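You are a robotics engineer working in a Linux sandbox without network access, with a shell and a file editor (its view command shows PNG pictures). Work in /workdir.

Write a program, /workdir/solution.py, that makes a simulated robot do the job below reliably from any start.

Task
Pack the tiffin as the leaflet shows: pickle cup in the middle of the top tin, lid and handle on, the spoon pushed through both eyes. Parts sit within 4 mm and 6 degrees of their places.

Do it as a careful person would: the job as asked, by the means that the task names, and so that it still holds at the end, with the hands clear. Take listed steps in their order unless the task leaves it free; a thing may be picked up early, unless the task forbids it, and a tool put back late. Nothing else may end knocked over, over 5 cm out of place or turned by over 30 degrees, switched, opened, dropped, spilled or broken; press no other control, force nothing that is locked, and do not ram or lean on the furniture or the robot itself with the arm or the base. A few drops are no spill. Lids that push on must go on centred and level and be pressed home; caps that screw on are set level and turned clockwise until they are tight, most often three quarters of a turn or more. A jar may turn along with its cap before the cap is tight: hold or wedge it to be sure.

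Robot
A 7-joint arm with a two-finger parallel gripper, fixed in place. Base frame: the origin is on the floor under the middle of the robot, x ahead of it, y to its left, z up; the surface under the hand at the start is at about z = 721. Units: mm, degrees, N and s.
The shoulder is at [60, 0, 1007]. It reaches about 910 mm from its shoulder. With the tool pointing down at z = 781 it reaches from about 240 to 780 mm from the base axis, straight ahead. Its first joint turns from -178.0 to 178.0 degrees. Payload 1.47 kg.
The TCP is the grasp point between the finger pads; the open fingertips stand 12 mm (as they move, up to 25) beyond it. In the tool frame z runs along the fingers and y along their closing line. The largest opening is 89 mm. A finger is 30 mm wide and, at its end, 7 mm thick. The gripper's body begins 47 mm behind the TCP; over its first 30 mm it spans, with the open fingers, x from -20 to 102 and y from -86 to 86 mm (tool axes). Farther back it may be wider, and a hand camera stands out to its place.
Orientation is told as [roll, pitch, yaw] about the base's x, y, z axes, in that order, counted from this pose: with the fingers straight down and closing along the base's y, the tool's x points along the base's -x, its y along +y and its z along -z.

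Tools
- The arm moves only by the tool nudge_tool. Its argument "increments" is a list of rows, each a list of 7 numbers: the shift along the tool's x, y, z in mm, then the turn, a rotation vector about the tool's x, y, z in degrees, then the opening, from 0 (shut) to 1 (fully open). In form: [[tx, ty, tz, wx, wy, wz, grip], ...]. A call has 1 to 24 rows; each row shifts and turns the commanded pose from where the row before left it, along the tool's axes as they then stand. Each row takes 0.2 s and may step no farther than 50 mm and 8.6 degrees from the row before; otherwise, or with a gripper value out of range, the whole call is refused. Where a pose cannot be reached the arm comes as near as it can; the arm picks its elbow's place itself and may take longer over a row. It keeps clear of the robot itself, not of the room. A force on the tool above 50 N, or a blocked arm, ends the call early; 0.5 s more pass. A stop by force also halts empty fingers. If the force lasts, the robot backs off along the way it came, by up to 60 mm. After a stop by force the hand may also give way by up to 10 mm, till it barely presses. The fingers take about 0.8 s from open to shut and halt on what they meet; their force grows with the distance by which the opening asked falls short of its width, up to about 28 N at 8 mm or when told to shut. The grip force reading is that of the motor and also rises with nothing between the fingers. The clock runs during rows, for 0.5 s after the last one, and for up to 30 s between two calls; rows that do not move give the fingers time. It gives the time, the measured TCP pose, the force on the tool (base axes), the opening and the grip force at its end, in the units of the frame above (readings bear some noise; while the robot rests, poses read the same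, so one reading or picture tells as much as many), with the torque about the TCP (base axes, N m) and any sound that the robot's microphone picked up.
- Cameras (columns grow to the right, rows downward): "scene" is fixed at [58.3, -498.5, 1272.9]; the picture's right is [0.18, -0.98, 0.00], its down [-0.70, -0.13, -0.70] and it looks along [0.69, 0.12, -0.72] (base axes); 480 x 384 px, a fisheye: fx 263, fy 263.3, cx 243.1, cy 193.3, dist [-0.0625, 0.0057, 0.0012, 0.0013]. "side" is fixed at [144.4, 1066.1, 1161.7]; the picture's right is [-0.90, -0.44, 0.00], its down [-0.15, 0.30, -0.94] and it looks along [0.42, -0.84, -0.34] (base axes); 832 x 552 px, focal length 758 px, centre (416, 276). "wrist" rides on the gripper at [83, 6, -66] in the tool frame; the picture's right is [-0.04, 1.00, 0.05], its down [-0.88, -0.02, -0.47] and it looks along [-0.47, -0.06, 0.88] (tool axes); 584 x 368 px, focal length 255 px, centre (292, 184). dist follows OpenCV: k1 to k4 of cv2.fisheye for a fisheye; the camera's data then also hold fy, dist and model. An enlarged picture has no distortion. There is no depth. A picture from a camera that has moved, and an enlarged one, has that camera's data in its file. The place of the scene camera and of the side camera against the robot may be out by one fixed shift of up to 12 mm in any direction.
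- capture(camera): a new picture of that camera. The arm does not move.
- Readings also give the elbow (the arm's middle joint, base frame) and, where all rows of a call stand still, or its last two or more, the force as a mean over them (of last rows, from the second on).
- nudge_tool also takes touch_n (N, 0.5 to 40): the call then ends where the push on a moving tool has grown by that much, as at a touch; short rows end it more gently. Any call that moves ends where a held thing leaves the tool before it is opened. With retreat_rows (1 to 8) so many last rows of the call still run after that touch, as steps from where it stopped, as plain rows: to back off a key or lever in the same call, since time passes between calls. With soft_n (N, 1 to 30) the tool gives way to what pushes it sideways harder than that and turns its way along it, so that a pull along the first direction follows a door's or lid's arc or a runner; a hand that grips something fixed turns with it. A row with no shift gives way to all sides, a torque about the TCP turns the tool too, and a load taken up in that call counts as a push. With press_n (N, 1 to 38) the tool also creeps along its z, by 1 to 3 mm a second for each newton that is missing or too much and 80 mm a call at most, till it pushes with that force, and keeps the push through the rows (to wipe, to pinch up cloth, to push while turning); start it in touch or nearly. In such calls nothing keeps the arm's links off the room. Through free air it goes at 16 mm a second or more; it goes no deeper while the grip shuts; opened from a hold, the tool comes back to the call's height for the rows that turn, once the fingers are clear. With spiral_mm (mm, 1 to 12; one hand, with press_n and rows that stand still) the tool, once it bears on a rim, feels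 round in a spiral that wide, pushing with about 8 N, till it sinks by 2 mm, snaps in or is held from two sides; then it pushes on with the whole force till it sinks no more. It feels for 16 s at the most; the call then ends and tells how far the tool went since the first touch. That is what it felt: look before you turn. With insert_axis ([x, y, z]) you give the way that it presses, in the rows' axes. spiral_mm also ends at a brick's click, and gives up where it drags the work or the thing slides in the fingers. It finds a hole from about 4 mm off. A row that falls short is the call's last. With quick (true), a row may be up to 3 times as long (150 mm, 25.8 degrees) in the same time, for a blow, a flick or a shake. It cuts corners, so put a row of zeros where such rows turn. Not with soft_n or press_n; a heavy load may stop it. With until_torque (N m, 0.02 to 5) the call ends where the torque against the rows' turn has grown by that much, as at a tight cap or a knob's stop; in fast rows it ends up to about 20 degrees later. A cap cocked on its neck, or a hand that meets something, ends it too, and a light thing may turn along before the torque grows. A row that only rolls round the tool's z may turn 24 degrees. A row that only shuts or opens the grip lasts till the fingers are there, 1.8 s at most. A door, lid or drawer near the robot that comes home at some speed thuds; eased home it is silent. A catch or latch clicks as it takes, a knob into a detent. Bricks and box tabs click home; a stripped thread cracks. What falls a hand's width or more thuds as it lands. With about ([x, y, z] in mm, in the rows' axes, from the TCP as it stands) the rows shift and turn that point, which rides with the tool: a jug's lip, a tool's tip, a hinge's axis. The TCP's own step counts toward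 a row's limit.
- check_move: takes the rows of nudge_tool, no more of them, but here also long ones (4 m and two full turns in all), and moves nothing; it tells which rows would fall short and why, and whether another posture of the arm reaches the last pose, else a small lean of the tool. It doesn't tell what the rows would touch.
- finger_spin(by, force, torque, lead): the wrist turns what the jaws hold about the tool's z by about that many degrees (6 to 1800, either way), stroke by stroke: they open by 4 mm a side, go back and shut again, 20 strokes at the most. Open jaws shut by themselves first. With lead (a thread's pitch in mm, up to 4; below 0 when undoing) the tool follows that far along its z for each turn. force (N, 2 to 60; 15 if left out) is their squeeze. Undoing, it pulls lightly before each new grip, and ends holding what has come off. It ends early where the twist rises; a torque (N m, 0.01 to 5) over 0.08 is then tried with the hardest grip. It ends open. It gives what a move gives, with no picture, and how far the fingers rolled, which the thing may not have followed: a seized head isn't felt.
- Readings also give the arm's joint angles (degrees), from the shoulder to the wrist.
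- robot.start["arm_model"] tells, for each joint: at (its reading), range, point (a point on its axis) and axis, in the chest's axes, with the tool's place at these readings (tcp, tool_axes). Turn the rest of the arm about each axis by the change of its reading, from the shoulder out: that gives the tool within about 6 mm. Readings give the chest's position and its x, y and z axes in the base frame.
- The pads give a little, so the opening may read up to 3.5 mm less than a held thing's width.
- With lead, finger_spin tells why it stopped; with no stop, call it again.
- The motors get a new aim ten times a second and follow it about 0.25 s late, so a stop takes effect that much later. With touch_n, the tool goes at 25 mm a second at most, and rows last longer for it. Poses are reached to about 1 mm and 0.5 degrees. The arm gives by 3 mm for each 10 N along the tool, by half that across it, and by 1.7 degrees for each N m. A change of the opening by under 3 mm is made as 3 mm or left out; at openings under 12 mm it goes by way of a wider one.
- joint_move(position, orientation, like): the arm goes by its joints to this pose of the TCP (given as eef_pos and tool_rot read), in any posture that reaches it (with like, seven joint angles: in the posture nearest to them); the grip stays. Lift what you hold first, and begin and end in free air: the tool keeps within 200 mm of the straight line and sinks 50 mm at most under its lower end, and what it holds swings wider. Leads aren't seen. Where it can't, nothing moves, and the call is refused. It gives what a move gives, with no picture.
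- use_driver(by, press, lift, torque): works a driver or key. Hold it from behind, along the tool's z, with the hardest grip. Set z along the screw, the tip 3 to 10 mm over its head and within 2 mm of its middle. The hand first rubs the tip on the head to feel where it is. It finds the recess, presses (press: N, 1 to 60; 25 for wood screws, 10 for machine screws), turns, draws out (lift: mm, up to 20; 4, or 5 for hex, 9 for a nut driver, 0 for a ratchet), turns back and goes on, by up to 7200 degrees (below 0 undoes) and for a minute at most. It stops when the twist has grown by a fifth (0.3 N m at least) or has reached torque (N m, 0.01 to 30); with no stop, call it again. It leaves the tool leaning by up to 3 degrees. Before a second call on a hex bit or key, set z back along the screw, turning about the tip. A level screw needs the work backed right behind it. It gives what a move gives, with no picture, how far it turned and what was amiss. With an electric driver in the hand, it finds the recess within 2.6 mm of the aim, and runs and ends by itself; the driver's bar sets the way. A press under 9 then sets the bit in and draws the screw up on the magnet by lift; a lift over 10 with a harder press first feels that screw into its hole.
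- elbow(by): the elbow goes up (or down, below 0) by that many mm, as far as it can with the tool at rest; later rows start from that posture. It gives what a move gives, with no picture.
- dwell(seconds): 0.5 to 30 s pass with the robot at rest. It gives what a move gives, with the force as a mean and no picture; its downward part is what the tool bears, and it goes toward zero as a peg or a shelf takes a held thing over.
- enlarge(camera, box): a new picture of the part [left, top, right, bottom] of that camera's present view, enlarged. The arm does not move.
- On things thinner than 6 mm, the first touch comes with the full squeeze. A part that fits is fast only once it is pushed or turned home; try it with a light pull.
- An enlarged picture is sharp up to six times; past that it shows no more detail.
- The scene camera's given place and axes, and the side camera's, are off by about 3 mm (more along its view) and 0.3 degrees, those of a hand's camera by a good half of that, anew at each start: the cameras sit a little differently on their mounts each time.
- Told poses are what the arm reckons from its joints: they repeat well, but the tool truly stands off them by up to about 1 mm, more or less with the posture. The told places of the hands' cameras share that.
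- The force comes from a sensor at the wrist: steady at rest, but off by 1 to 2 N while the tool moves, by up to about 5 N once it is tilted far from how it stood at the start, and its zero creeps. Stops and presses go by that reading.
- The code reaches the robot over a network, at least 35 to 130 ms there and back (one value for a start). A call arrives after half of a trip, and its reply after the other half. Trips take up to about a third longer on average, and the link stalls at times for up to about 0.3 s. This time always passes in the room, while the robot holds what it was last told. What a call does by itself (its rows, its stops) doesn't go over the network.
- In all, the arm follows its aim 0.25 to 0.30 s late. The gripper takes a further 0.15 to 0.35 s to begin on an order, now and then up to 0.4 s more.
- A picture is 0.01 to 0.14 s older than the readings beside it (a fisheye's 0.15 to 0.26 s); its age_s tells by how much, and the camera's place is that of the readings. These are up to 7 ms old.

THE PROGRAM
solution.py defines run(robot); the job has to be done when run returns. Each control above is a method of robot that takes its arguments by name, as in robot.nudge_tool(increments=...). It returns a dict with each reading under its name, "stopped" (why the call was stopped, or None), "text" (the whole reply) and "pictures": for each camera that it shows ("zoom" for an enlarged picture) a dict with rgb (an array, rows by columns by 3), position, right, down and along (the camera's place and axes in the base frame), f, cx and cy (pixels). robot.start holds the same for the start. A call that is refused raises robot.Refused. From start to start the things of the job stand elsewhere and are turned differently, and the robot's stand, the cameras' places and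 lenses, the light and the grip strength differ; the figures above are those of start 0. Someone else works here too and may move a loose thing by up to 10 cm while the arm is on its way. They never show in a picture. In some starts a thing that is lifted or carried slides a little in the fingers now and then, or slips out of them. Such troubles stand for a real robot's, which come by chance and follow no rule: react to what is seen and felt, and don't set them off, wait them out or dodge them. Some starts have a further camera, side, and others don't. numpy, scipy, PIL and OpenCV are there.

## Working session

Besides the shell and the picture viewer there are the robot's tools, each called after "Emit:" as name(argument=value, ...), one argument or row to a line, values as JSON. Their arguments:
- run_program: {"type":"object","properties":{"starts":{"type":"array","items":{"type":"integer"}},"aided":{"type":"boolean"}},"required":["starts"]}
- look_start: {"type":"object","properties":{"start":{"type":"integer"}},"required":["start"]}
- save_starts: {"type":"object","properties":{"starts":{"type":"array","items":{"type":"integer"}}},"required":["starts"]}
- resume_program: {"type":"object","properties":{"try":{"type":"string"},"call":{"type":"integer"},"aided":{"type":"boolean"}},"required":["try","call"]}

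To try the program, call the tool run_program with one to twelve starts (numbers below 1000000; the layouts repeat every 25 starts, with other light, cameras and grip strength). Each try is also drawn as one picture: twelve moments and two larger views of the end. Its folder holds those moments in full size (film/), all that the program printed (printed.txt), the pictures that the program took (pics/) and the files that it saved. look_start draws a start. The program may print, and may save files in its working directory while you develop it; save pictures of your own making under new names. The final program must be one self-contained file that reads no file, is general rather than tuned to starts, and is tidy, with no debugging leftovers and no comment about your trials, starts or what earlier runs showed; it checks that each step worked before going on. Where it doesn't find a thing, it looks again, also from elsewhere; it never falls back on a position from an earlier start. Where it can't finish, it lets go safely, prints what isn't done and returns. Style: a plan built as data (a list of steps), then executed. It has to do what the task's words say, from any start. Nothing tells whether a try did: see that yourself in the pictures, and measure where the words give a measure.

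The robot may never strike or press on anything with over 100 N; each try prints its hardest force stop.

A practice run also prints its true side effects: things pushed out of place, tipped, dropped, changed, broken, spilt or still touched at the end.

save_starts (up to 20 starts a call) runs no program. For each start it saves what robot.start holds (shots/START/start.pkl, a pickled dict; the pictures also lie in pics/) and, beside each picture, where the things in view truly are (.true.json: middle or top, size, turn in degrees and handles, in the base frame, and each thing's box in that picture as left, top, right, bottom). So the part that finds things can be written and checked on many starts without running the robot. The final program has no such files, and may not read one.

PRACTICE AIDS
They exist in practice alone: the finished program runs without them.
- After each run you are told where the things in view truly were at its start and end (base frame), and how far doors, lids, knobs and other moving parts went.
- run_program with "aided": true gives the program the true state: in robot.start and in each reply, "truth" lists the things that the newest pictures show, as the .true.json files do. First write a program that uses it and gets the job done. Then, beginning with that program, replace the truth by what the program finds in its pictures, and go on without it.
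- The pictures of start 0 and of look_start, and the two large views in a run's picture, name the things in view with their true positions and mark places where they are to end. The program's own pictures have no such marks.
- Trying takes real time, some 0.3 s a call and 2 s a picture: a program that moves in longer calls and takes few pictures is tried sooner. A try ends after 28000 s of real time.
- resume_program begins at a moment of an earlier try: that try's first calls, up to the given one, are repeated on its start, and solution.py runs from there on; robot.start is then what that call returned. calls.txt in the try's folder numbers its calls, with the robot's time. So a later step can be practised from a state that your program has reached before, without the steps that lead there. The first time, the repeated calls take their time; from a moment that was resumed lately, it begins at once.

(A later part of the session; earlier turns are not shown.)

```bash
cd /workdir; ./lg 030_start15 green zzz "track|STEP" | head -18;  ./lg 030_start37 green zzz "track|STEP" | head -16; echo; ./lg 030_start17 handle zzz "convey|STEP" | head -90
```

```text
[98 108s] pick green tin cost 23.83 (0, 47.5, 45) [ 43.76 733.49 788.72 -116.24 -19.73 -9.73] 622.14
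[119 140s] take: short by -0.32
[120 142s] take: opening 5.8 22.2
[122 144s] hold2 green tin 0.8 [ 3.91 1.75 1.42 -0. -0. 0. ] err [-1.7 -0.1 1.6] 0.0 tilt 0 f04.jpg
[126 150s] advance [-0.22 -0.24 4.03] [ 0.33 -0.21 1.32]
[129 156s] TROUBLE the green tin has slid in the fingers
[130 158s] pick green tin cost 23.64 (0, 47.5, 45) [ 43.7 732.41 790.03 -116.3 -19.72 -9.75] 620.98
[152 191s] take: short by -0.23
[153 193s] take: opening 5.8 20.9
[155 194s] hold2 green tin 0.79 [ 4.59 2.09 0.09 0. -0. 0. ] err [-2.5 -1. 1.4] 0.0 tilt 1 f07.jpg
[160 203s] advance [-0.47 -0.23 2.88] [0.17 0.71 0.19]
[163 208s] TROUBLE the green tin has slid in the fingers
[164 210s] pick green tin cost 23.32 (0, 47.5, 45) [ 43.71 731.56 790.22 -116.31 -19.68 -9.84] 619.75
[186 243s] take: short by -0.42
[187 245s] take: opening 5.8 21.5
[189 246s] hold2 green tin 0.84 [ 4.63 1.56 -0.53 0. 0. -0. ] err [-1.3 -0.7 1.3] 0.0 tilt 0 f10.jpg
[194 254s] advance [ 0.64 -0.14 2.12] [ 0.21 0.21 -0.33]
[197 259s] TROUBLE the green tin has slid in the fingers
[98 98s] pick green tin cost 42.52 (0, 47.5, 45) [ 62.45 832.26 770.44 2.45 -1.84 -42.96] 617.8
[130 131s] SOUGHT green tin [413.14 754.13 715.99] err [ 0.1 -0.9 -0. ] -0.0 tilt 0
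[130 131s] pick green tin cost 39.28 (0, 47.5, 45) [ 61.67 813.14 770.39 1.67 -1.26 -42.98] 598.93
[151 162s] take: short by 0.41
[152 164s] take: opening 6.5 25.1
[154 165s] hold2 green tin 0.79 [ 9.92 0.94 1.59 -0. -0. -0. ] err [ 0.1 -0.5 0.8] 0.0 tilt 1 f06.jpg
[158 172s] advance [-0.13 -0.38 4.76] [0.45 0.54 1.59]
[161 177s] TROUBLE the green tin has slid in the fingers
[162 178s] pick green tin cost 38.96 (0, 47.5, 45) [ 61.95 806.2 771.99 12.31 -9.08 -42.02] 594.37
[184 208s] take: short by 0.01
[185 210s] take: opening 5.5 24.8
[187 212s] hold2 green tin 0.86 [10.32 -0.19 0.78 0. -0. 0. ] err [-0.1 -1.1 1.4] -0.0 tilt 1 f09.jpg
[191 218s] advance [-0.02 -0.19 2.35] [0.18 0.35 0.79]
[194 222s] TROUBLE the green tin has slid in the fingers
[195 224s] pick green tin cost 38.93 (0, 47.5, 45) [ 61.95 806.54 772.79 12.31 -9.06 -41.92] 594.72
[217 254s] take: short by 0.41

[519 686s] pick handle cost 1.22 (0, 0, 50.0) [ 14.84 436.02 770.79 -70.77 -0. 0. ] 360.19
[526 691s] track handle 0.97 [-0.39 0.15 0. 0. 0. 0.01] err [ 0.7 -0.9 0.6] -0.4 tilt 0 f42.jpg
[530 701s] track handle 0.99 [-0.14 -0.04 0. 0. 0. -0.03] err [ 0.6 -0.8 0.6] -0.4 tilt 0 f43.jpg
[540 716s] take: short by 0.71
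[541 718s] take: opening 15.5 27.8
[543 720s] hold2 handle 0.96 [ 0.13 -0.07 0. -0. 0. 0.09] err [ 0.4 -0.9 1.2] -0.3 tilt 0 f44.jpg
[544 723s] TROUBLE stopped in row 7: the held thing left the tool; the commanded pose is now the measured one
[545 724s] LOST handle 0.0 [511.95 113.71 803.7 ]
[557 734s] SOUGHT toppled handle [485.12 87.19 718.08] err [26.1 -5.8 18.1] 179.8 tilt 100
[557 734s] TROUBLE found the toppled handle instead of the handle
[558 739s] stand up 0.22
[585 785s] SOUGHT handle [493.31 84.83 717.26] err [ 0.3 -1.2 0.3] 0.1 tilt 0
[585 785s] pick handle cost 1.21 (0, 0, 50.0) [ 11.08 441.53 770.45 -69.06 -0. 0. ] 365.68
[592 793s] track handle 0.95 [ 0.06 0.38 0. 0. 0. -0.02] err [ 0.7 -1.3 0.3] 0.1 tilt 0 f45.jpg
[596 803s] track handle 0.97 [-0.3 0.27 0. 0. 0. -0.04] err [ 1. -1. 0.3] 0.1 tilt 0 f46.jpg
[606 818s] take: short by -0.05
[607 821s] take: opening 15.5 28.0
[609 823s] hold2 handle 0.96 [ 0.14 -0.44 0. -0.36 -0. -0.2 ] err [-0.1 -0.6 -0.1] -0.1 tilt 0 f47.jpg
[612 831s] hold2 handle 0.6 [-0.37 -0.28 0. -0.36 -0. 0.09] err [0.1 0. 0.1] 0.1 tilt 0 f48.jpg
[615 831s] track frame 0.88 [-0.33 -0.23 0. 0. 0. -0.1 ] err [ 0. -0.3 1.3] -0.4 tilt 0 f49.jpg
[641 868s] advance [-0.12 0.21 3.85] [ 0.48 -0.36 -0.79]
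[653 880s] posts frame 0.84 [ 0.44 0.02 -0.15 0. 0. -0.02] err [-0.4 -0.2 1.1] -0.4 tilt 0 
[653 880s] confirm handle 0.87 [-1.18 0.63 -0.15 0.74] err [-0.5 -0.2 1. ] -0.4 tilt 0 f50.jpg
[665 888s] pick spoon cost 2.62 (50, 0, 0) [ 23.63 363.02 742.01 -51.71 -0.35 0.04] 287.78
[678 900s] track spoon 0.99 [ 0.01 -0.25 0.37 0.4 -0.26 0.16] err [-0.4 -1.5 0.2] -0.5 tilt 0 f51.jpg
[684 914s] track spoon 0.99 [-0.28 0.24 0. 0. -0. -0.02] err [-0.7 -1.8 0.2] -0.5 tilt 0 f52.jpg
[691 924s] take: short by 5.89
[692 926s] take: opening 0.0 22.4
[693 927s] TROUBLE the fingers did not close on the spoon
[705 939s] pick spoon cost 2.78 (24, 0, 0) [ 20.21 347.38 742.63 -55.27 0.09 0.21] 272.8
[718 950s] track spoon 0.58 [ 1.23 4.92 -8.91 0.13 12.78 -1.76] err [ 1.8 -1.3 -8.7] -2.2 tilt 0 f53.jpg
[728 956s] SOUGHT spoon [374.21 100.21 728.08] err [ 0.6 -0.3 2.5] 0.2 tilt 0
[728 956s] pick spoon cost 3.49 (24, 0, 0) [ 21.18 343.23 744.12 -55.01 -1.53 1. ] 272.0
[741 970s] track spoon 1.0 [-0.71 0.03 -1.48 0.36 -1.87 -0.31] err [ 0.3 -1. 1. ] -0.1 tilt 0 f54.jpg
[747 984s] track spoon 0.98 [ 0.61 -0.01 0. 0. 0. -0. ] err [ 0.5 -0.5 1. ] -0.1 tilt 0 f55.jpg
[754 994s] take: short by 5.34
[755 996s] take: opening 0.0 22.0
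[756 998s] TROUBLE the fingers did not close on the spoon
[768 1010s] pick spoon cost 4.57 (76, 0, 0) [ 27.57 375.41 743.5 -48.31 0.23 0.19] 300.66
[781 1021s] track spoon 0.99 [-0.52 -0.5 -0.09 0.19 0.19 -2.42] err [ 0. -0.4 0.9] -0.5 tilt 0 f56.jpg
[787 1035s] track spoon 1.0 [-0.26 0.01 0. 0. 0. 0.1 ] err [-0.1 -0.6 0.9] -0.4 tilt 0 f57.jpg
[797 1049s] take: short by 9.36
[797 1049s] TROUBLE the fingers do not get down beside the spoon
[809 1061s] pick spoon cost 6.59 (100, 0, 0) [ 29.64 394.51 743.08 -43.91 0.23 0.44] 320.84
[822 1072s] track spoon 0.99 [-0.05 0.83 -0.53 0.1 0.14 1.15] err [-0.5 -1.3 0.4] -0.3 tilt 0 f58.jpg
[828 1087s] track spoon 0.99 [ 0.04 0.07 0. -0. -0. 0.05] err [-0.5 -1.2 0.4] -0.2 tilt 0 f59.jpg
[838 1102s] take: short by 0.37
[839 1104s] take: opening 6.7 27.6
[840 1105s] put aside spoon 21.85 [526.25 -21.25 722.47] 6
[857 1139s] advance [-1.7 -0.09 4.53] [0.43 0.11 5.11]
[872 1158s] track frame 0.87 [ 0.03 0.14 -0.11 0. 0. 0.02] err [-0.5 -0.3 1. ] -0.4 tilt 0 f60.jpg
[872 1158s] posts frame 0.87 [0.01 0. 0.08 0. 0. 0.01] err [-0.5 -0.3 1.1] -0.3 tilt 0 
[872 1158s] pick spoon cost 1.76 (-7, 0, 0) [ -3.23 459.02 742.28 -33.23 2.58 -3.93] 367.17
[885 1169s] track spoon 1.0 [ 0.66 -0.75 -0.19 -0.03 -0.39 0.12] err [ 0.1 -1.3 2.3] 0.1 tilt 1 f61.jpg
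[891 1184s] track spoon 1.0 [-0.47 0.17 0. -0. -0. 0.1 ] err [-0.4 -1.4 2.3] 0.2 tilt 1 f62.jpg
[901 1198s] take: short by 1.67
[902 1200s] take: opening 15.2 28.0
[905 1201s] hold2 spoon 1.0 [ 0.46 -0.88 0. -0. 0. 0.16] err [-0.6 -0.6 1.7] 0.4 tilt 1 f63.jpg
[905 1201s] thread [-1, 3]
[909 1212s] hold2 spoon 0.93 [ 0.38 0.24 -0. 0. -0. -0.37] err [-0.5 0.6 1.6] -0.6 tilt 1 f64.jpg
[934 1249s] advance [ 0.21 -0.16 0.78] [-0.29 0.4 -0.48]
[945 1265s] advance [-1.86 0.93 0.26] [-17.27 6.72 0.23]
[948 1266s] hold2 spoon 0.87 [-2.41 0.08 0. -0. -0. -0.04] err [-2.9 0.8 4.5] -0.6 tilt 2 f65.jpg
[954 1274s] advance [-2.87 0.82 0.7 ] [-19.19 7.68 -0.17]
[957 1276s] hold2 spoon 0.88 [ 0.29 0.16 0. -0. -0. -0.08] err [-2.5 1.2 3.9] -0.7 tilt 2 f66.jpg
[962 1283s] advance [-1.79 0.87 0.46] [-18.95 7.54 -0.07]
[965 1284s] hold2 spoon 0.89 [-0.02 -0.02 -0. -0. -0. 0.1 ] err [-2.5 1.5 3.7] -0.6 tilt 2 f67.jpg
[970 1291s] advance [-1.71 1.05 0.2 ] [-19.25 7.11 -0.22]
[973 1292s] hold2 spoon 0.92 [-0.12 0.14 0. 0. 0. -0. ] err [-2.2 0.5 4.1] -0.5 tilt 2 f68.jpg
[978 1299s] advance [-1.49 0.32 0.22] [-19.36 7.3 -0.02]
[981 1300s] hold2 spoon 0.9 [ 0.04 -0.01 0. 0. 0. -0.04] err [-2.1 1.2 3.8] -0.6 tilt 2 f69.jpg
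[986 1308s] advance [-2.22 0.78 0.41] [-19.07 7.46 -0.42]
[989 1309s] hold2 spoon 0.9 [ 0.11 -0.1 0. -0. 0. -0.01] err [-2.1 0.8 4.2] -0.6 tilt 2 f70.jpg
[994 1316s] advance [-1.47 0.37 0.2 ] [-18.86 7.55 0.38]
[997 1317s] hold2 spoon 0.89 [ 0.21 -0.32 0. -0. -0. 0.02] err [-1.7 1.3 3.7] -0.7 tilt 2 f71.jpg
[1002 1324s] advance [-1.81 0.85 -0.02] [-18.75 6.86 0.53]
[1005 1325s] hold2 spoon 0.89 [ 0.08 0.5 0. -0. 0. 0. ] err [-2.2 1.3 3.8] -0.7 tilt 2 f72.jpg
[1010 1332s] advance [-1.51 0.45 0.57] [-18.69 7.3 -0.57]
[1013 1334s] hold2 spoon 0.89 [-0.39 -0.5 0. 0. 0. 0.02] err [-1.9 1.5 3.8] -0.6 tilt 2 f73.jpg
[1018 1341s] advance [-0.81 0.38 0.1 ] [-18.96 7.68 -0.24]
[1021 1342s] hold2 spoon 0.89 [ 0.43 0.21 0. -0. 0. -0.08] err [-2.1 0.9 4.4] -0.7 tilt 2 f74.jpg
[1026 1349s] advance [-1.41 0.69 0.29] [-18.61 7.41 -0.27]
[1029 1350s] hold2 spoon 0.9 [-0.13 0.05 0. -0. 0. 0.11] err [-2.4 1.1 4.5] -0.6 tilt 2 f75.jpg
[1035 1359s] advance [-3.78 0.94 0.79] [-18.62 7.52 -0.17]
[1038 1360s] hold2 spoon 0.87 [-2.64 0.27 0. 0. 0. -0.08] err [-3.8 2.5 10.2] -0.7 tilt 6 f76.jpg
[1039 1362s] TROUBLE the spoon does not go into its place
[1051 1373s] track frame 0.86 [-0.3 0.05 -0.18 0. 0. -0.01] err [-0.2 -0.4 0.9] -0.4 tilt 0 f77.jpg
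[1051 1373s] posts frame 0.87 [ 0.01 -0.01 0.09 0. 0. -0. ] err [-0.2 -0.4 1. ] -0.4 tilt 0 
[1051 1373s] thread [-1, 2]
[1054 1379s] hold2 spoon 0.88 [-1.97 -0.06 0. -0. 0. 0.04] err [-5.9 2.7 14.9] -0.4 tilt 9 f78.jpg
```

```bash
cd /workdir && ls && wc src/*.py && cat src/a_geo.py src/b_arm.py
```

```text
build.sh
dev
lg
ls_shots.py
mont.py
ok.py
pics
runs
shots
sm
solution.py
src
start0
v
   85   253  2099 src/a_geo.py
  178   988  7912 src/b_arm.py
  188  1265  8564 src/c_shapes.py
  368  2377 18834 src/d_vision.py
  145   905  7164 src/e_world.py
  525  3225 28644 src/f_skills.py
  155   822  7489 src/g_spoon.py
   52   247  2050 src/h_plan.py
 1696 10082 82756 total
"""Pack the tiffin: three tins, pickle cup, lid, handle and locking spoon.

Lengths are mm, angles degrees, forces N. Poses are 4 x 4 matrices in the base frame.
"""
from contextlib import suppress
from dataclasses import dataclass, replace
from functools import lru_cache
from itertools import product

import cv2
import numpy as np
from scipy import ndimage
from scipy.spatial.transform import Rotation

# ---------------------------------------------------------------- geometry

UP = np.array([0.0, 0.0, 1.0])


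def shift(x=0.0, y=0.0, z=0.0):
    pose = np.eye(4)
    pose[:3, 3] = x, y, z
    return pose


def turn(x=0.0, y=0.0, z=0.0):
    """The pose that turns by a rotation vector."""
    pose = np.eye(4)
    pose[:3, :3] = cv2.Rodrigues(np.radians([x, y, z]))[0]
    return pose


def inverse(pose):
    return np.linalg.inv(pose)


def carry(pose, points):
    """Points given in a pose's own axes, in the axes of its parent."""
    return np.asarray(points, float) @ pose[:3, :3].T + pose[:3, 3]


def nudged(pose, delta):
    """A pose shifted and turned along its own axes by six numbers."""
    return pose @ shift(*delta[:3]) @ turn(*delta[3:])


def difference(a, b):
    """The six numbers that nudge pose a to pose b."""
    step = inverse(a) @ b
    return np.r_[step[:3, 3], Rotation.from_matrix(step[:3, :3]).as_rotvec(degrees=True)]


def length(vector):
    return float(np.linalg.norm(vector))


def unit(vectors):
    return vectors / (np.linalg.norm(vectors, axis=-1, keepdims=True) + 1e-9)


def heading(vector):
    return float(np.degrees(np.arctan2(vector[1], vector[0])))


def toward(angle):
    return np.array([np.cos(np.radians(angle)), np.sin(np.radians(angle)), 0.0])


def wrap(angle, period=360.0):
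    return (angle + period / 2) % period - period / 2


def tilt_of(pose):
    return float(np.degrees(np.arccos(min(1.0, abs(pose[2, 2])))))


def upright(pose):
    """The level pose with the same place and heading."""
    return shift(*pose[:3, 3]) @ turn(z=heading(pose[:3, 0]))


class Trouble(Exception):
    """A step did not work as it should."""


# ---------------------------------------------------------------- arm

SHOULDER = np.array([60.0, 0.0, 1007.0])
UPPER_ARM, FOREARM = 297.7, 351.2
WRIST_BACK, WRIST_ASIDE = 247.0, 76.0   # the wrist joint, behind the TCP and off the tool's axis
FULL_STRETCH = 644.0                    # from the shoulder to the wrist joint
FULL_OPENING = 88.8
DOWN = turn(y=180)                      # the tool's axes with the fingers straight down


def wrist_of(pose):
    """The wrist joint, and the direction from it to the tool's axis, with the elbow up."""
    axis = pose[:3, 2]
    behind = pose[:3, 3] - WRIST_BACK * axis
    away = behind - SHOULDER
    outward = unit(away - (away @ axis) * axis)
    return behind - WRIST_ASIDE * outward, outward


def spin_of(pose):
    """The last joint's angle: 0 with the camera on the side away from the robot."""
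    outward = wrist_of(pose)[1]
    return -heading(outward @ pose[:3, :3])


def stretch_of(pose):
    return length(wrist_of(pose)[0] - SHOULDER)


def strain(pose):
    """How awkward a pose is for the arm."""
    stretch, spin = stretch_of(pose), abs(spin_of(pose))
    if not 200 < stretch < FULL_STRETCH or spin > 163:
        return np.inf
    return 0.3 * max(0, stretch - 620, 280 - stretch) + 0.01 * spin + 0.1 * max(0, spin - 130) + 0.3 * tilt_of(pose)


def within_reach(pose):
    """The pose, drawn toward the robot as far as is needed to reach it."""
    for _ in range(100):
        if stretch_of(pose) > FULL_STRETCH:
            pose = shift(*-3 * toward(heading(pose[:3, 3] - SHOULDER))) @ pose
    return pose


def forearm_points(pose):
    """Points on the underside and the flanks of the wrist and the forearm."""
    wrist = wrist_of(pose)[0]
    stretch, back = length(SHOULDER - wrist), unit(SHOULDER - wrist)
    bend = np.arccos(np.clip((stretch ** 2 + FOREARM ** 2 - UPPER_ARM ** 2) / (2 * stretch * FOREARM), -1, 1))
    aside = unit(np.cross(back, UP))
    along = np.cos(bend) * back + np.sin(bend) * np.cross(aside, back)
    spine = np.vstack([np.linspace(carry(pose, -WRIST_BACK * UP), wrist, 8), np.linspace(wrist, wrist + 250 * along, 25)])
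    return np.vstack([spine + 52 * (np.sin(angle) * aside - np.cos(angle) * UP) for angle in np.linspace(-1.6, 1.6, 15)])


def to_polar(pose):
    """Bearing, radius, height, spin and lean: moves that are straight in these suit the joints."""
    offset = pose[:3, 3] - SHOULDER
    bearing = heading(offset)
    local = turn(z=-bearing) @ pose
    axis = np.cross(-UP, local[:3, 2])
    lean = unit(axis) * np.degrees(np.arcsin(min(1.0, length(axis))))
    spin = -heading((turn(*-lean) @ local)[:3, 0])
    return np.array([bearing, length(offset[:2]), pose[2, 3], spin, lean[0], lean[1]])


def from_polar(polar):
    bearing, radius, height, spin, lean_x, lean_y = polar
    return (shift(*SHOULDER[:2]) @ turn(z=bearing) @ shift(radius, 0, height)
            @ turn(lean_x, lean_y) @ turn(z=180 - spin) @ DOWN)


class Arm:
    """Moves to absolute poses, on top of the robot's relative rows."""

    def __init__(self, robot):
        self.robot = robot
        self.note(robot.start)
        self.aim = self.pose
        self.grip = min(1.0, self.opening / FULL_OPENING)

    def note(self, reply):
        self.reply = reply
        self.pose = shift(*reply["eef_pos"])
        self.pose[:3, :3] = Rotation.from_euler("xyz", reply["tool_rot"], degrees=True).as_matrix() @ DOWN[:3, :3]
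        self.opening = reply["opening"]

    def follow(self, poses, **options):
        """Go through poses, a row each. False if a touch that was asked for ended the move."""
        for first in range(0, len(poses), 24):
            chain = [self.aim] + poses[first:first + 24]
            rows = [[*difference(a, b).round(4).tolist(), self.grip] for a, b in zip(chain, chain[1:])]
            self.note(self.robot.nudge_tool(increments=rows, **options))
            self.aim = chain[-1]
            stop = self.reply["stopped"] or ("out of reach" if "out of reach" in self.reply["text"] else None)
            if stop:
                self.aim = self.pose
                if "as was asked" in stop:
                    return False
                raise Trouble(stop)
        return True

    def through(self, goals, step, **options):
        """Move straight from goal to goal, by step mm a row at most."""
        poses = []
        for start, goal in zip([self.aim] + goals, goals):
            delta = difference(start, goal)
            rows = int(max(length(delta[:3]) / step, length(delta[3:]) / 8)) + 1
            poses += [nudged(start, delta * (k + 1) / rows) for k in range(rows)]
        return self.follow(poses + goals[-1:], **options)

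    def line(self, goal, step=20.0, **options):
        return self.through([goal], step, **options)

    def way(self, goal, step=35.0):
        """Poses that lead round the robot, easing in and out, without passing the last joint's end."""
        start, end = to_polar(self.aim), to_polar(goal)
        joint = self.reply["joint angles"][6]
        start[3] = joint + wrap(start[3] - joint)
        for rows in range(2, 200):
            shares = np.interp(np.arange(rows + 1) / rows, [0, 0.15, 0.85, 1], [0, 0.09, 0.91, 1])
            poses = [from_polar(start + (end - start) * share) for share in shares]
            deltas = [difference(a, b) for a, b in zip(poses, poses[1:])]
            if all(length(delta[:3]) < step and length(delta[3:]) < 7.5 for delta in deltas):
                break
        return poses[1:] + [goal]

    def swing(self, goal):
        self.follow(self.way(goal))

    def rest(self, pose=None):
        """Stand still, after a small step to pose if one is given; gives the force on the tool."""
        self.follow([self.aim if pose is None else pose] * 4)
        return np.array(self.reply.get("mean force", self.reply["contact_force"]))

    def feel(self, goal, limit, careful=8.0, stride=1.2):
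        """Go straight from free air to goal, unless a push of limit N is met: gives that push, else None.

        The force is only exact at rest, so the last careful mm, and what follows any hint of a
        touch, are taken in strides with a rest after each. A stride also makes up for the arm's drift.
        """
        back = difference(goal, self.aim)
        whole = left = length(back[:3])
        zero, push, strides = self.rest(), np.zeros(3), 0
        while left > 0:
            if length(push) < 0.4:
                self.aim = shift(*0.25 * (self.pose - self.aim)[:3, 3]) @ self.aim
            if strides <= 0 and left > careful + stride:
                if not self.line(nudged(goal, back * careful / whole), step=4, touch_n=max(limit, 2.0)):
                    strides = 3 + limit / stride
                left = round(length(difference(goal, self.aim)[:3]), 3)
                continue
            strides, left = strides - 1, max(0.0, left - stride)
            push = self.rest(nudged(goal, back * left / whole)) - zero
            log('      stride', left, (self.pose - self.aim)[:3, 3], push)
            if length(push) > limit:
                return push
        return None

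    def jaws(self, opening):
        self.grip = float(np.clip(opening / FULL_OPENING, 0, 1))
        self.rest()

    @property
    def wound(self):
        """Whether the upper arm has twisted far out of the plain posture."""
        return abs(self.reply["joint angles"][2]) > 50

    def unwind(self, goal):
        """Go by the joints into the plain elbow-up posture."""
        angles = Rotation.from_matrix((goal @ DOWN)[:3, :3]).as_euler("xyz", degrees=True)
        like = [to_polar(goal)[0], 0, 0, 90, 0, 90, spin_of(goal)]
        self.note(self.robot.joint_move(position=goal[:3, 3].tolist(), orientation=angles.tolist(),
                                        like=[float(a) for a in like]))
        self.aim = goal if length(difference(self.pose, goal)) < 3 else self.pose
```

```bash
cd /workdir && cat src/f_skills.py
```

```text
# ---------------------------------------------------------------- grips


@dataclass(frozen=True)
class Grip:
    point: tuple            # where the pads bear, in the thing's axes
    depth: float            # how far below that the fingertips go
    width: float            # the opening that it reads when held
    gape: float             # the opening to come and go with
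    leans: tuple = (0, 4, -4, 8, -8, 15, -15, 22, -22, 29, 36, 43)  # of the hand, about its closing line
    play: tuple = (3, 3, 3, 0, 0, 0)    # how the thing may be seen to shift and turn in it; empty if it is hidden
    squeeze: float = 0.0    # the opening to ask for
    spare: float = 5.5      # how much of the depth it can do without

    def hand(self, lean, half_turn=0):
        """The hand's pose in the thing's axes; a leaning finger is raised for its lower corner."""
        return (shift(*self.point) @ shift(z=10 * abs(np.sin(np.radians(lean))) - self.depth)
                @ turn(z=180 + half_turn) @ turn(y=lean) @ DOWN @ shift(z=-fingertip(self.width)))

    def clear(self, name):
        """The rise that takes the fingertips from the grip to just over the thing."""
        return shift(z=SHAPES[name].top - self.point[2] + self.depth + 9)


GRIPS = {**{name: Grip((0, TIN_RADIUS - 2.5, 45), depth, 5.0, 26) for name, depth in zip(TINS, (15.5, 17.5, 20))},
         "cup": Grip((0, 0, 20), 15, 38.3, 56, squeeze=34),
         "lid": Grip((0, 0, 20), 8.5, 25.5, 46),
         "handle": Grip((0, 0, BAR_Z), 22, 15.5, 38, play=(3, 0.3, 0, 4, 0, 0.3))}
TOPPLED_GRIPS = [Grip((0, 48, 7.5), 6, 15.5, 34, play=()), Grip((0, 2, 25), 14, 4.0, 26, play=())]
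SPOON_GRIP = Grip((-7, 0, 0), 6.5, 14.8, 28, (6, 12, 18), play=(1, 2, 0, 0, 0, 2))
SPOON_LIFTS = [Grip((x, 0, 0), 8, 6.8, 17, (0, 10, -10, 20, -20), play=(), spare=7.2) for x in (24, 50, 76, 100)]
SPOON_FLAT = shift(z=5.2) @ turn(y=1.3)     # how the spoon lies on a table
CRAMPED = 30.0                              # a cost from which on a thing is better put down and gripped anew


def turns_of(name):
    """The turns about its axis that make no difference to a thing."""
    return [turn(z=angle) for angle in np.arange(0, 360, SHAPES[name].period or 10)]


def cheapest(options):
    """The option, a tuple that begins with its cost, that costs least."""
    best = min(options, key=lambda option: option[0])
    if best[0] == np.inf:
        raise Trouble("it is out of the arm's reach")
    return best


# ---------------------------------------------------------------- skills

# Polar poses (see to_polar) from which the table is surveyed, with bearings counted from the work's.
STATIONS = [(0, 460, 1130, 0, 0, -30), (-22, 540, 1120, 0, 0, -36), (0, 640, 1130, 0, 0, -52),
            (22, 540, 1120, 0, 0, -36), (10, 540, 1080, -90, 0, 0), (-10, 500, 1080, 90, 0, 0),
            (0, 420, 1080, 155, 0, 0)]
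CARRY_HEIGHT = 72.0     # of a load over the table: clear of all the loose parts, wherever they may stand
SLIDES = [shift(x, 0, -drop) @ turn(x=sag) for x in (0, -6, 6) for drop in (3, 9, 15) for sag in (0, 5)]
RIGHTING_STROKE = [(0, -11, 0), (0, -19, -2), (0, -23, -11), (0, -25, -20), (0, -45, -18)]
WIGGLES = [radius * toward(angle)[:2] for radius in (1.5, 3) for angle in (0, 180, 60, 240, 120, 300)]


class Packer:
    def __init__(self, robot):
        self.arm = Arm(robot)
        self.camera = Camera(robot, self.arm)
        self.world = World()
        self.failed = []        # hand poses at which a grip did not work
        self.grip = None        # the grip on what is held
        self.overview = []      # the latest pictures of the whole table

    # -------------------------------- getting about

    def outline(self, hand):
        """Points on the hand and on what it holds."""
        points = carry(hand, hand_points(round(self.arm.opening, -1)))
        if not self.world.held:
            return points
        edges = SHAPES[self.world.held].edges[:, :3]
        return np.vstack([points, carry(hand @ self.world.hold, edges * [1, 1, 0])])

    def above(self, hand, room=22.0):
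        """The hand, raised till it and its load are higher than the tiffin."""
        level = self.world.table + self.world.shape("frame").top + room
        return shift(z=max(0.0, level - self.outline(hand)[:, 2].min())) @ hand

    def rise(self, room=22.0):
        goal = within_reach(self.above(self.arm.aim, room))
        if goal[2, 3] > self.arm.aim[2, 3] + 1:
            self.arm.line(goal, step=14)

    def travel(self, hand):
        """Go over everything to a place above the given pose."""
        arm = self.arm
        self.rise()
        if arm.wound:
            self.straighten()
        arm.aim = arm.pose
        goal, terrain = within_reach(self.above(hand)), Terrain(self.world.clutter)
        lift = max(terrain.lift(self.outline(pose)) for pose in arm.way(goal))
        log('  travel lift', lift)
        if lift:
            arm.line(within_reach(shift(z=lift) @ arm.aim))
        arm.swing(within_reach(shift(z=lift) @ goal))
        if lift:
            arm.line(goal)
        log('    joints', arm.reply['joint angles'])

    def straighten(self, goal=None):
        """Bring the arm back into its plain posture, high over the table."""
        log('  UNWIND', self.arm.reply['joint angles'])
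        self.arm.line(within_reach(shift(z=STATIONS[0][2] - self.arm.aim[2, 3]) @ self.arm.aim), step=35)
        self.arm.unwind(self.arm.aim if goal is None else goal)

    def convey(self, pose):
        """Carry the held thing to a pose: low, round other things, and rising only where it has to."""
        arm, world = self.arm, self.world
        arm.aim, goal = arm.pose, within_reach(pose @ inverse(world.hold))
        foot = SHAPES[world.held].flat[:, :3] * [1, 1, 0]
        middle, terrain = carry(world.hold, foot.mean(0)), Terrain(world.heights())
        corners = world.route(carry(arm.aim, middle), carry(goal, middle), np.ptp(foot, axis=0).sum() / 4)
        marks = np.cumsum([0] + [length(leg[:2]) for leg in np.diff(corners, axis=0)])
        hands = [arm.aim] + arm.way(goal, step=15)
        for k, mark in enumerate(np.linspace(0, marks[-1], len(hands))):
            place = [np.interp(mark, marks, corners[:, axis]) for axis in (0, 1)] + [world.table + CARRY_HEIGHT]
            hands[k] = within_reach(shift(*place - carry(hands[k], middle)) @ hands[k])
        lifts = [terrain.lift(np.vstack([self.outline(hand), forearm_points(hand)])) for hand in hands]
        lifts = np.maximum.accumulate([arm.aim[2, 3] - hands[0][2, 3], *lifts, goal[2, 3] - hands[-1][2, 3]])[2:]
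        log('  convey', marks, lifts[::4].round())
        arm.through([within_reach(shift(z=lift) @ hand) for lift, hand in zip(lifts, hands)] + [goal], step=18)
        log('    joints', arm.reply['joint angles'])

    # -------------------------------- looking

    def survey(self, step):
        """Find the things and the table, map the clutter and learn how the camera really sits."""
        arm, camera, world = self.arm, self.camera, self.world
        bearing = self.bearing_of_work()
        stations, triples = [], []
        for station in STATIONS:
            hand = from_polar(np.add(station, np.eye(6)[0] * bearing))
            triples.append([])
            for aside in (-35 * toward(heading(hand[:3, 0])), 35 * hand[:3, 1], np.zeros(3)):
                arm.swing(shift(*aside) @ hand)
                triples[-1].append(camera.shoot())
            stations.append(camera.quarters())
        views = self.overview = sum(stations, [])
        sightings = [seen for station in stations for seen in sight_tins(station, world.table) if seen[0]]
        if len(sightings) < 5:
            raise Trouble("the tins are not to be seen")
        world.poses = cross_sightings(sightings)
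        for _ in range(3):
            correction, world.poses = calibrate(stations, world.poses)
            camera.correction = camera.correction @ correction
            for view in views + sum(triples, []):
                view.pose = view.told @ camera.correction
        middle = np.mean([pose[:3, 3] for pose in world.poses.values()], 0)
        world.table = middle[2]
        log('  camera', difference(np.eye(4), camera.correction), 'table', world.table)
        for name in PARTS:
            if name not in world.poses:
                pose = search(name, SHAPES[name], views, world.table, middle, 480, world.solids(arm.pose, name))
                if pose is not None:
                    world.poses[name] = pose
        clouds = [stereo(triple[2], triple[:2]) for triple in triples]
        known = solid_heights([(SHAPES[name], upright(pose)) for name, pose in world.poses.items()])
        world.clutter, world.area = clutter_heights(clouds, world.table, known), spanned(known)
        for name in PARTS:
            if name not in world.poses:
                self.seek(name, middle)
        world.area[widened(solid_heights([(SHAPES["spoon"], upright(world.poses["spoon"]))]), 16) > 0] = 0
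        log_world(self)

    def bearing_of_work(self):
        first = to_polar(self.arm.aim)[0]
        self.straighten(from_polar((first, *STATIONS[0][1:])))
        for offset in (0, -45, 45, -90, 90):
            self.arm.swing(from_polar((np.clip(first + offset, -140, 140), *STATIONS[0][1:])))
            sightings = sight_tins(self.camera.quarters(), self.world.table)
            if sightings:
                bearing = heading(np.mean([pose[:3, 3] for _, pose, _ in sightings], 0) - SHOULDER)
                self.arm.swing(from_polar((bearing, *STATIONS[0][1:])))
                sightings += sight_tins(self.camera.quarters(), self.world.table)
                bearings = [heading(pose[:3, 3] - SHOULDER) for _, pose, _ in sightings]
                return (min(bearings) + max(bearings)) / 2
        raise Trouble("the tins are not to be seen")

    def overlook(self, point, aside=0.0):
        """Pictures from straight over a point, or from so many degrees round the robot."""
        bearing, radius = to_polar(shift(*point) @ DOWN)[:2]
        self.travel(from_polar((bearing + aside, np.clip(radius - 40, 400, 680), self.world.table + 330, 0, 0, -28)))
        return self.camera.quarters()

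    def seek(self, name, near, height=None):
        """Look for a thing that is lost, from more and more places: at height in the frame, and on the table."""
        world, views = self.world, []
        forms = [name] + [form for form in SHAPES if form != name and (form in name or name in form)]
        for asides, span in (((-8, 8), 220), ((28,), 450), ((-28,), 450)):
            for aside in asides:
                views = views[-4:] + self.overlook(near, aside)
            guesses = [(name, world.table + height, world.poses["frame"][:3, 3], 90)] if height else []
            for form, *place in guesses + [(form, world.table, near, span) for form in forms]:
                pose = search(form, world.shape(form), views, *place, world.solids(self.arm.pose, name))
                if pose is not None:
                    world.poses.pop(name, None)
                    world.poses[form] = pose
                    log('  SOUGHT', form, pose[:3, 3], err(form, pose))
                    if form != name:
                        raise Trouble(f"found the {form} instead of the {name}")
                    return
        raise Trouble(f"the {name} is not to be seen")

    def close_ups(self, name, pose):
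        points = self.world.shape(name).flat[:, :3]
        parts = [points]
        if name == "frame":
            parts += [POSTS[(POSTS[:, 2] > 140) & (POSTS[:, 0] * side > 0), :3] for side in (-1, 1)]
        if name == "spoon":
            parts = [points[points[:, 0] < 30], points[points[:, 0] > 30]]
        return [self.camera.close_up(carry(pose, part)) for part in parts]

    def from_both_sides(self, name):
        """Close-ups of a thing from its left and its right, with the hand turned as it is."""
        pose, views, start = self.world.poses[name], [], self.arm.aim
        middle = carry(pose, self.world.shape(name).flat[:, :3].mean(0))
        left = unit(start[:3, 1] * [1, 1, 0])
        ahead = np.cross(UP, left) * (30 + 0.7 * (start[2, 3] - middle[2]) * start[2, 0])
        for side in (-1, 1):
            hand = shift(*(middle - ahead + 60 * side * left - start[:3, 3])[:2]) @ start
            self.arm.line(within_reach(shift(z=Terrain(self.world.clutter).lift(self.outline(hand))) @ hand))
            views += self.close_ups(name, pose)
        self.arm.line(start)
        return views

    def track(self, name, views):
        """Update a thing's pose from pictures. False if it has been moved; then it is sought."""
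        world, shape = self.world, self.world.shape(name)
        before = world.poses[name]
        pose, share = refit(name, shape, before, views, world.solids(views[-1].hand, name))
        log_fit('  track', self, name, pose, share, views, difference(before, pose))
        if share > shape.proof:
            world.poses[name] = pose
            return True
        self.seek(name, before[:3, 3])
        return False

    def glance(self):
        """Check that the things in plain view are still in their places."""
        world, views = self.world, self.camera.quarters()
        for name, pose in list(world.poses.items()):
            shape, solids = world.shape(name), world.solids(self.arm.pose, name)
            if np.any([view.shows(carry(pose, shape.flat[:, :3]), solids) for view in views], 0).mean() > 0.8:
                share = refit(name, shape, pose, views, solids)[1]
                log('    glance', name, share)
                if share < 0.7 * shape.proof:
                    self.seek(name, pose[:3, 3])
                    return length((world.poses[name] - pose)[:3, 3]) < 5
        return True

    def check_hold(self):
        """See how the thing sits in the fingers now. False if it has slid in them."""
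        world, name, grip = self.world, self.world.held, self.grip
        if not grip.play:
            return True
        shape, before, pads = SHAPES[name], self.arm.pose @ world.hold, shift(*grip.point)
        views, solids = self.close_ups(name, shift(z=-3) @ before), world.solids(self.arm.pose, name)
        pose, share = fit(shape, before, views, grip.play, 4, solids, grip.point)
        pose, share = fit(shape, pose, views, grip.play, 2.5, solids, grip.point)
        log_fit('  hold2', self, name, pose, share, views, difference(before, pose))
        if share < 0.85:
            free = [4, 1, 4, 4, 4, grip.play[5]]
            slid, match = max((fit(shape, before @ pads @ slide @ inverse(pads), views, free, 5, solids, grip.point)
                               for slide in SLIDES), key=lambda result: result[1])
            if match > max(share + 0.12, 0.6) and length(difference(pose, slid)[2:5]) > 2:
                pose, share = fit(shape, slid, views, free, 2.5, solids, grip.point)
                log_fit('  SLID', self, name, pose, share, views, difference(before, pose))
        if share < 0.5 * shape.proof:
            raise Trouble(f"the {name} is not to be seen in the hand")
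        world.hold = inverse(self.arm.pose) @ pose
        return length(difference(before, pose)) < 4

    # -------------------------------- taking and leaving

    def pick(self, name, grips, half_turns=(0, 180), later=lambda hand: 0.0):
        """Take a thing up; later tells what a hand pose in the thing's axes will cost afterwards."""
        arm, world = self.arm, self.world
        for _ in range(4):
            terrain, options = Terrain(world.heights(but=name, hollow=world.in_frame(name))), []
            for grip, half_turn in product(grips, half_turns):
                for local in (grip.hand(lean, half_turn) for lean in grip.leans):
                    extra = later(local) + 2 * grips.index(grip)
                    for spin in turns_of(name):
                        hand = world.poses[name] @ spin @ local
                        repeats = sum(length((hand - other)[:3, 3]) < 12 for other in self.failed)
                        options.append((terrain.cost(hand, grip.gape) + extra + 25 * repeats, grip, spin, local))
            cost, grip, spin, local = cheapest(options)
            world.poses[name] = world.poses[name] @ spin
            log('pick', name, 'cost', cost, grip.point, to_polar(world.poses[name] @ local), stretch_of(world.poses[name] @ local))
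            self.travel(world.poses[name] @ local)
            arm.jaws(grip.gape)
            hover = arm.aim
            if not self.glance() or arm.aim is not hover:
                continue
            views = self.from_both_sides(name) if name == "spoon" else self.close_ups(name, world.poses[name])
            if not self.track(name, views):
                continue
            if arm.feel(within_reach(grip.clear(name) @ world.poses[name] @ local), 3, careful=0) is not None:
                self.failed.append(world.poses[name] @ local)
                raise Trouble(f"something is in the way to the {name}")
            if self.track(name, self.close_ups(name, world.poses[name])):
                return self.take(name, grip, world.poses[name] @ local)
        raise Trouble(f"the {name} does not stay in one place")

    def take(self, name, grip, hand):
        arm, world = self.arm, self.world
        self.failed.append(hand)
        arm.line(within_reach(shift(z=arm.aim[2, 3] - hand[2, 3]) @ hand))
        if arm.feel(hand, 1.2) is not None:
            arm.line(shift(z=0.4) @ arm.pose)
        log('  take: short by', arm.pose[2, 3] - hand[2, 3])
        if arm.pose[2, 3] - hand[2, 3] > grip.spare:
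            raise Trouble(f"the fingers do not get down beside the {name}")
        arm.jaws(grip.squeeze)
        log('  take: opening', arm.opening, arm.reply['grasp_force'])
        if abs(arm.opening - grip.width) > 2.7:
            arm.jaws(grip.gape)
            raise Trouble(f"the fingers did not close on the {name}")
        self.failed.pop()
        world.held, world.hold = name, inverse(arm.pose) @ world.poses[name]
        self.grip = grip
        arm.line(within_reach(shift(z=20) @ arm.aim), step=5)
        if not self.check_hold():
            self.advance(world.poses[name], -UP, 2.0)
            self.release()
            raise Trouble(f"the {name} has slid in the fingers")

    def advance(self, goal, way, limit, beyond=7.0, **options):
        """Bring the held thing to goal along way, by feel; gives how far short it stops, and the push met."""
        arm, hand = self.arm, goal @ inverse(self.world.hold)
        arm.line(shift(*way * ((arm.aim - hand)[:3, 3] @ way)) @ hand, step=5)
        push = arm.feel(shift(*way * beyond) @ hand, limit, **options)
        log('  advance', push, (arm.pose - hand)[:3, 3])
        return (hand - arm.pose)[:3, 3] @ way, push

    def ease_in(self, goal, axes, slack, limit, **options):
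        """Advance along the first of three axes; where the thing catches, back off and try a little aside."""
        way, offset = axes[0], np.zeros(3)
        guesses = iter(WIGGLES)
        for tries in range(len(WIGGLES)):
            short, push = self.advance(shift(*offset) @ goal, way, limit, **options)
            if push is None or short < slack * (1 + 0.1 * tries):
                return shift(*offset) @ goal
            self.arm.line(shift(*-4 * way) @ self.arm.pose, step=3)
            if self.check_hold():
                aside = push - (push @ way) * way
                offset = offset + unit(aside) if length(aside) > 0.25 * length(push) else next(guesses) @ axes[1:]
        raise Trouble(f"the {self.world.held} does not go into its place")

    def release(self):
        arm, world, name = self.arm, self.world, self.world.held
        arm.line(shift(z=-0.8) @ arm.pose)
        world.poses[name], world.held = arm.pose @ world.hold, None
        arm.jaws(self.grip.width + 12)
        arm.line(within_reach(self.grip.clear(name) @ arm.aim), step=6)

    def free_places(self, name):
        """Poses for the held thing on the table, the barest places first, with what they cost."""
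        world = self.world
        rows, columns = (np.flatnonzero(world.area.any(axis)) for axis in (1, 0))
        edges = edge_field(self.overview, MAP_AXIS[rows], MAP_AXIS[columns], world.table, False)
        busy = np.ones_like(world.clutter)
        busy[np.ix_(rows, columns)] = np.hypot(*edges).T
        busy[(busy == 0) | (world.area == 0) | (world.heights() > 0)] = 3
        busy = widened(busy, 12) + 0.3 * widened(busy, 35)
        places = []
        for x, y in product(MAP_AXIS[rows[::8]], MAP_AXIS[columns[::8]]):
            for angle in np.arange(0, SHAPES[name].period or 1, 30):
                pose = shift(x, y, world.table) @ turn(z=angle) @ (SPOON_FLAT if name == "spoon" else np.eye(4))
                foot = carry(pose, np.vstack([SHAPES[name].flat[::4, :3] * share for share in (1, 0.5)]))
                places.append((40 * float(busy[cells_of(foot)].max()), pose))
        log_busy(busy)
        return sorted(places, key=lambda place: place[0])

    def put_aside(self, later=lambda pose: 0.0):
        """Set the held thing down on a bare place; later tells what a pose of it will cost afterwards."""
        world, name = self.world, self.world.held
        terrain, options = Terrain(world.heights()), []
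        for cost, pose in self.free_places(name):
            cost += 0.03 * abs(length((pose[:3, 3] - SHOULDER)[:2]) - 480)
            if options and cost > min(option[0] for option in options) - 2:
                continue
            cost += later(pose)
            options += [(cost + terrain.cost(pose @ spin @ inverse(world.hold), self.grip.gape), pose @ spin)
                        for spin in turns_of(name)]
        cost, pose = cheapest(options)
        log('put aside', name, cost, pose[:3, 3], len(options))
        self.convey(shift(z=CARRY_HEIGHT) @ pose)
        with suppress(Trouble):
            self.check_hold()
        if self.advance(pose, -UP, 2.0, careful=25)[0] > 25:
            raise Trouble(f"the place for the {name} is not free")
        self.release()
        world.poses[name] = pose

    # -------------------------------- packing

    def seat_of(self, step):
        """A thing's place: over what it rests on, drawn toward the frame's axis by a part of their play."""
        world = self.world
        below = np.zeros(2) if step.thing == "handle" else world.packed.get(world.top, np.eye(4))[:2, 3]
        return world.poses["frame"] @ shift(*unit(below) * max(0.0, length(below) - 0.7), step.height)

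    def best_turn(self, step, hold, terrain):
        """What it costs to seat a thing so held, and the turn about the frame's axis to give it."""
        options = []
        for spin in turns_of(step.thing):
            hand = self.seat_of(step) @ spin @ inverse(hold)
            entry = strain(shift(z=POST_TOP + 6 - step.height) @ hand)
            cost = terrain.cost(hand, GRIPS[step.thing].gape) + 0.3 * entry + 2 * CRAMPED * (tilt_of(hand) > step.lean)
            options.append((cost, spin))
        return min(options, key=lambda option: option[0])

    def stack(self, step):
        """Take a thing and seat it in the frame."""
        world, name = self.world, step.thing

        def seating(hand):
            return min(self.best_turn(step, inverse(hand), terrain)[0], 1.5 * CRAMPED)

        if "toppled handle" in world.poses:
            self.stand_up()
        if not world.held and world.in_frame(name) and not step.press:
            with suppress(Trouble):
                return self.confirm(step)
        for may_regrip in (True, False):
            terrain = Terrain(world.heights(but=name, hollow=True))
            if not world.held:
                self.pick(name, [GRIPS[name]], later=seating)
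            log('  seating', seating(inverse(world.hold)))
            if may_regrip and seating(inverse(world.hold)) > CRAMPED:
                self.put_aside()
        for _ in range(3):
            _, spin = cheapest([self.best_turn(step, world.hold, Terrain(world.heights(hollow=True)))])
            self.convey(shift(z=POST_TOP + 25 - step.height) @ self.seat_of(step) @ spin)
            if self.check_hold() and self.track("frame", self.close_ups("frame", world.poses["frame"])):
                break
        else:
            raise Trouble(f"the {name} or the frame does not stay in one place")
        self.seat(step, spin)
        self.release()
        self.confirm(step)

    def measure_frame(self, step):
        """Look at the frame from both sides of the line of its posts."""
        for _ in range(3):
            hands = [self.world.poses["frame"] @ spin @ DOWN for spin in turns_of("frame")]
            self.travel(min(hands, key=lambda hand: abs(spin_of(hand))))
            views = self.from_both_sides("frame")
            if self.track("frame", views):
                return self.locate_posts(views)
        raise Trouble("the frame does not stay in one place")

    def locate_posts(self, views):
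        world = self.world
        posts = replace(world.shape("frame"), edges=POSTS)
        pose, share = refit("frame", posts, world.poses["frame"], views, world.solids(views[-1].hand, "frame"), 3)
        log_fit('  posts', self, 'frame', pose, share, [], difference(world.poses["frame"], pose))
        if share > posts.proof:
            world.poses["frame"] = pose

    def locate_top(self, views, reach):
        world = self.world
        whole, frame = world.shape("frame"), world.poses["frame"]
        pose, share = fit(replace(whole, edges=whole.flat), frame, views, [1.5, 1.5, 0, 0, 0, 0], reach,
                          world.solids(views[-1].hand, "frame"))
        log_fit('  top', self, 'frame', pose, share, views if len(views) == 1 else [], (pose - frame)[:3, 3])
        if share > 0.5 and world.packed:
            world.packed[world.top] = inverse(frame) @ pose @ world.packed[world.top]
            log('    top is', err(world.top, frame @ world.packed[world.top]))
        elif share > 0.5:
            world.poses["frame"] = pose

    def seat(self, step, spin):
        """Lower the held thing past the tips of the posts, look again from close by, and set it in."""
        arm, world = self.arm, self.world
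        axes = np.vstack([-UP, world.poses["frame"][:3, :2].T])
        arm.line(shift(z=POST_TOP + 6 - step.height) @ self.seat_of(step) @ spin @ inverse(world.hold), step=8)
        goal = self.seat_of(step) @ spin
        if step.thing != "handle":
            self.ease_in(shift(z=POST_TOP - 12 - step.height) @ goal, axes, 0, 1.5, beyond=0, careful=20, stride=2)
            self.ease_in(shift(z=16) @ goal, axes, 0, 2.0, beyond=0, careful=2)
            self.check_hold()
            self.locate_top([self.camera.close_up(carry(world.poses["frame"], world.shape("frame").flat[:, :3]))], 2)
            goal = self.seat_of(step) @ spin
        self.ease_in(goal, axes, step.slack, 3.0, careful=40)
        if step.press:
            self.press(goal @ inverse(world.hold))

    def press(self, goal):
        """Push the held lid straight down till it has sunk and sinks no more."""
        arm = self.arm
        zero, heights = arm.rest(), [arm.pose[2, 3]] * 3
        for _ in range(30):
            force = (arm.rest(shift(z=-1.5) @ arm.aim) - zero)[2]
            heights.append(arm.pose[2, 3])
            log('    press', force, heights[-1] - goal[2, 3])
            sunk = heights[-1] < max(heights[0] - 2.2, goal[2, 3] + 0.8)
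            if force > 38 or force > 18 and sunk and heights[-4] - heights[-1] < 0.4:
                break

    def confirm(self, step):
        """See that a thing that was let go sits in its place."""
        world, name, shape = self.world, step.thing, SHAPES[step.thing]
        self.rise()
        views = self.from_both_sides("frame")
        self.locate_posts(views)
        solids = world.solids(self.arm.pose, name)
        pose, share = fit(shape, world.poses[name], views, [3, 3, 3, 2, 2, 2 if shape.period else 0], 4, solids)
        local = inverse(world.poses["frame"]) @ pose
        log_fit('confirm', self, name, pose, share, views, np.r_[local[:3, 3] - step.height * UP, tilt_of(local)])
        if share < 0.8 * shape.proof:
            raise Trouble(f"the {name} is not to be seen in the frame")
        world.poses[name] = pose
        if length(local[:2, 3]) > 3.5 or abs(local[2, 3] - step.height) > 2.0 or tilt_of(local) > 4:
            raise Trouble(f"the {name} does not sit right")
        world.packed[name] = shift(*local[:2, 3], step.height)
        del world.poses[name]
```

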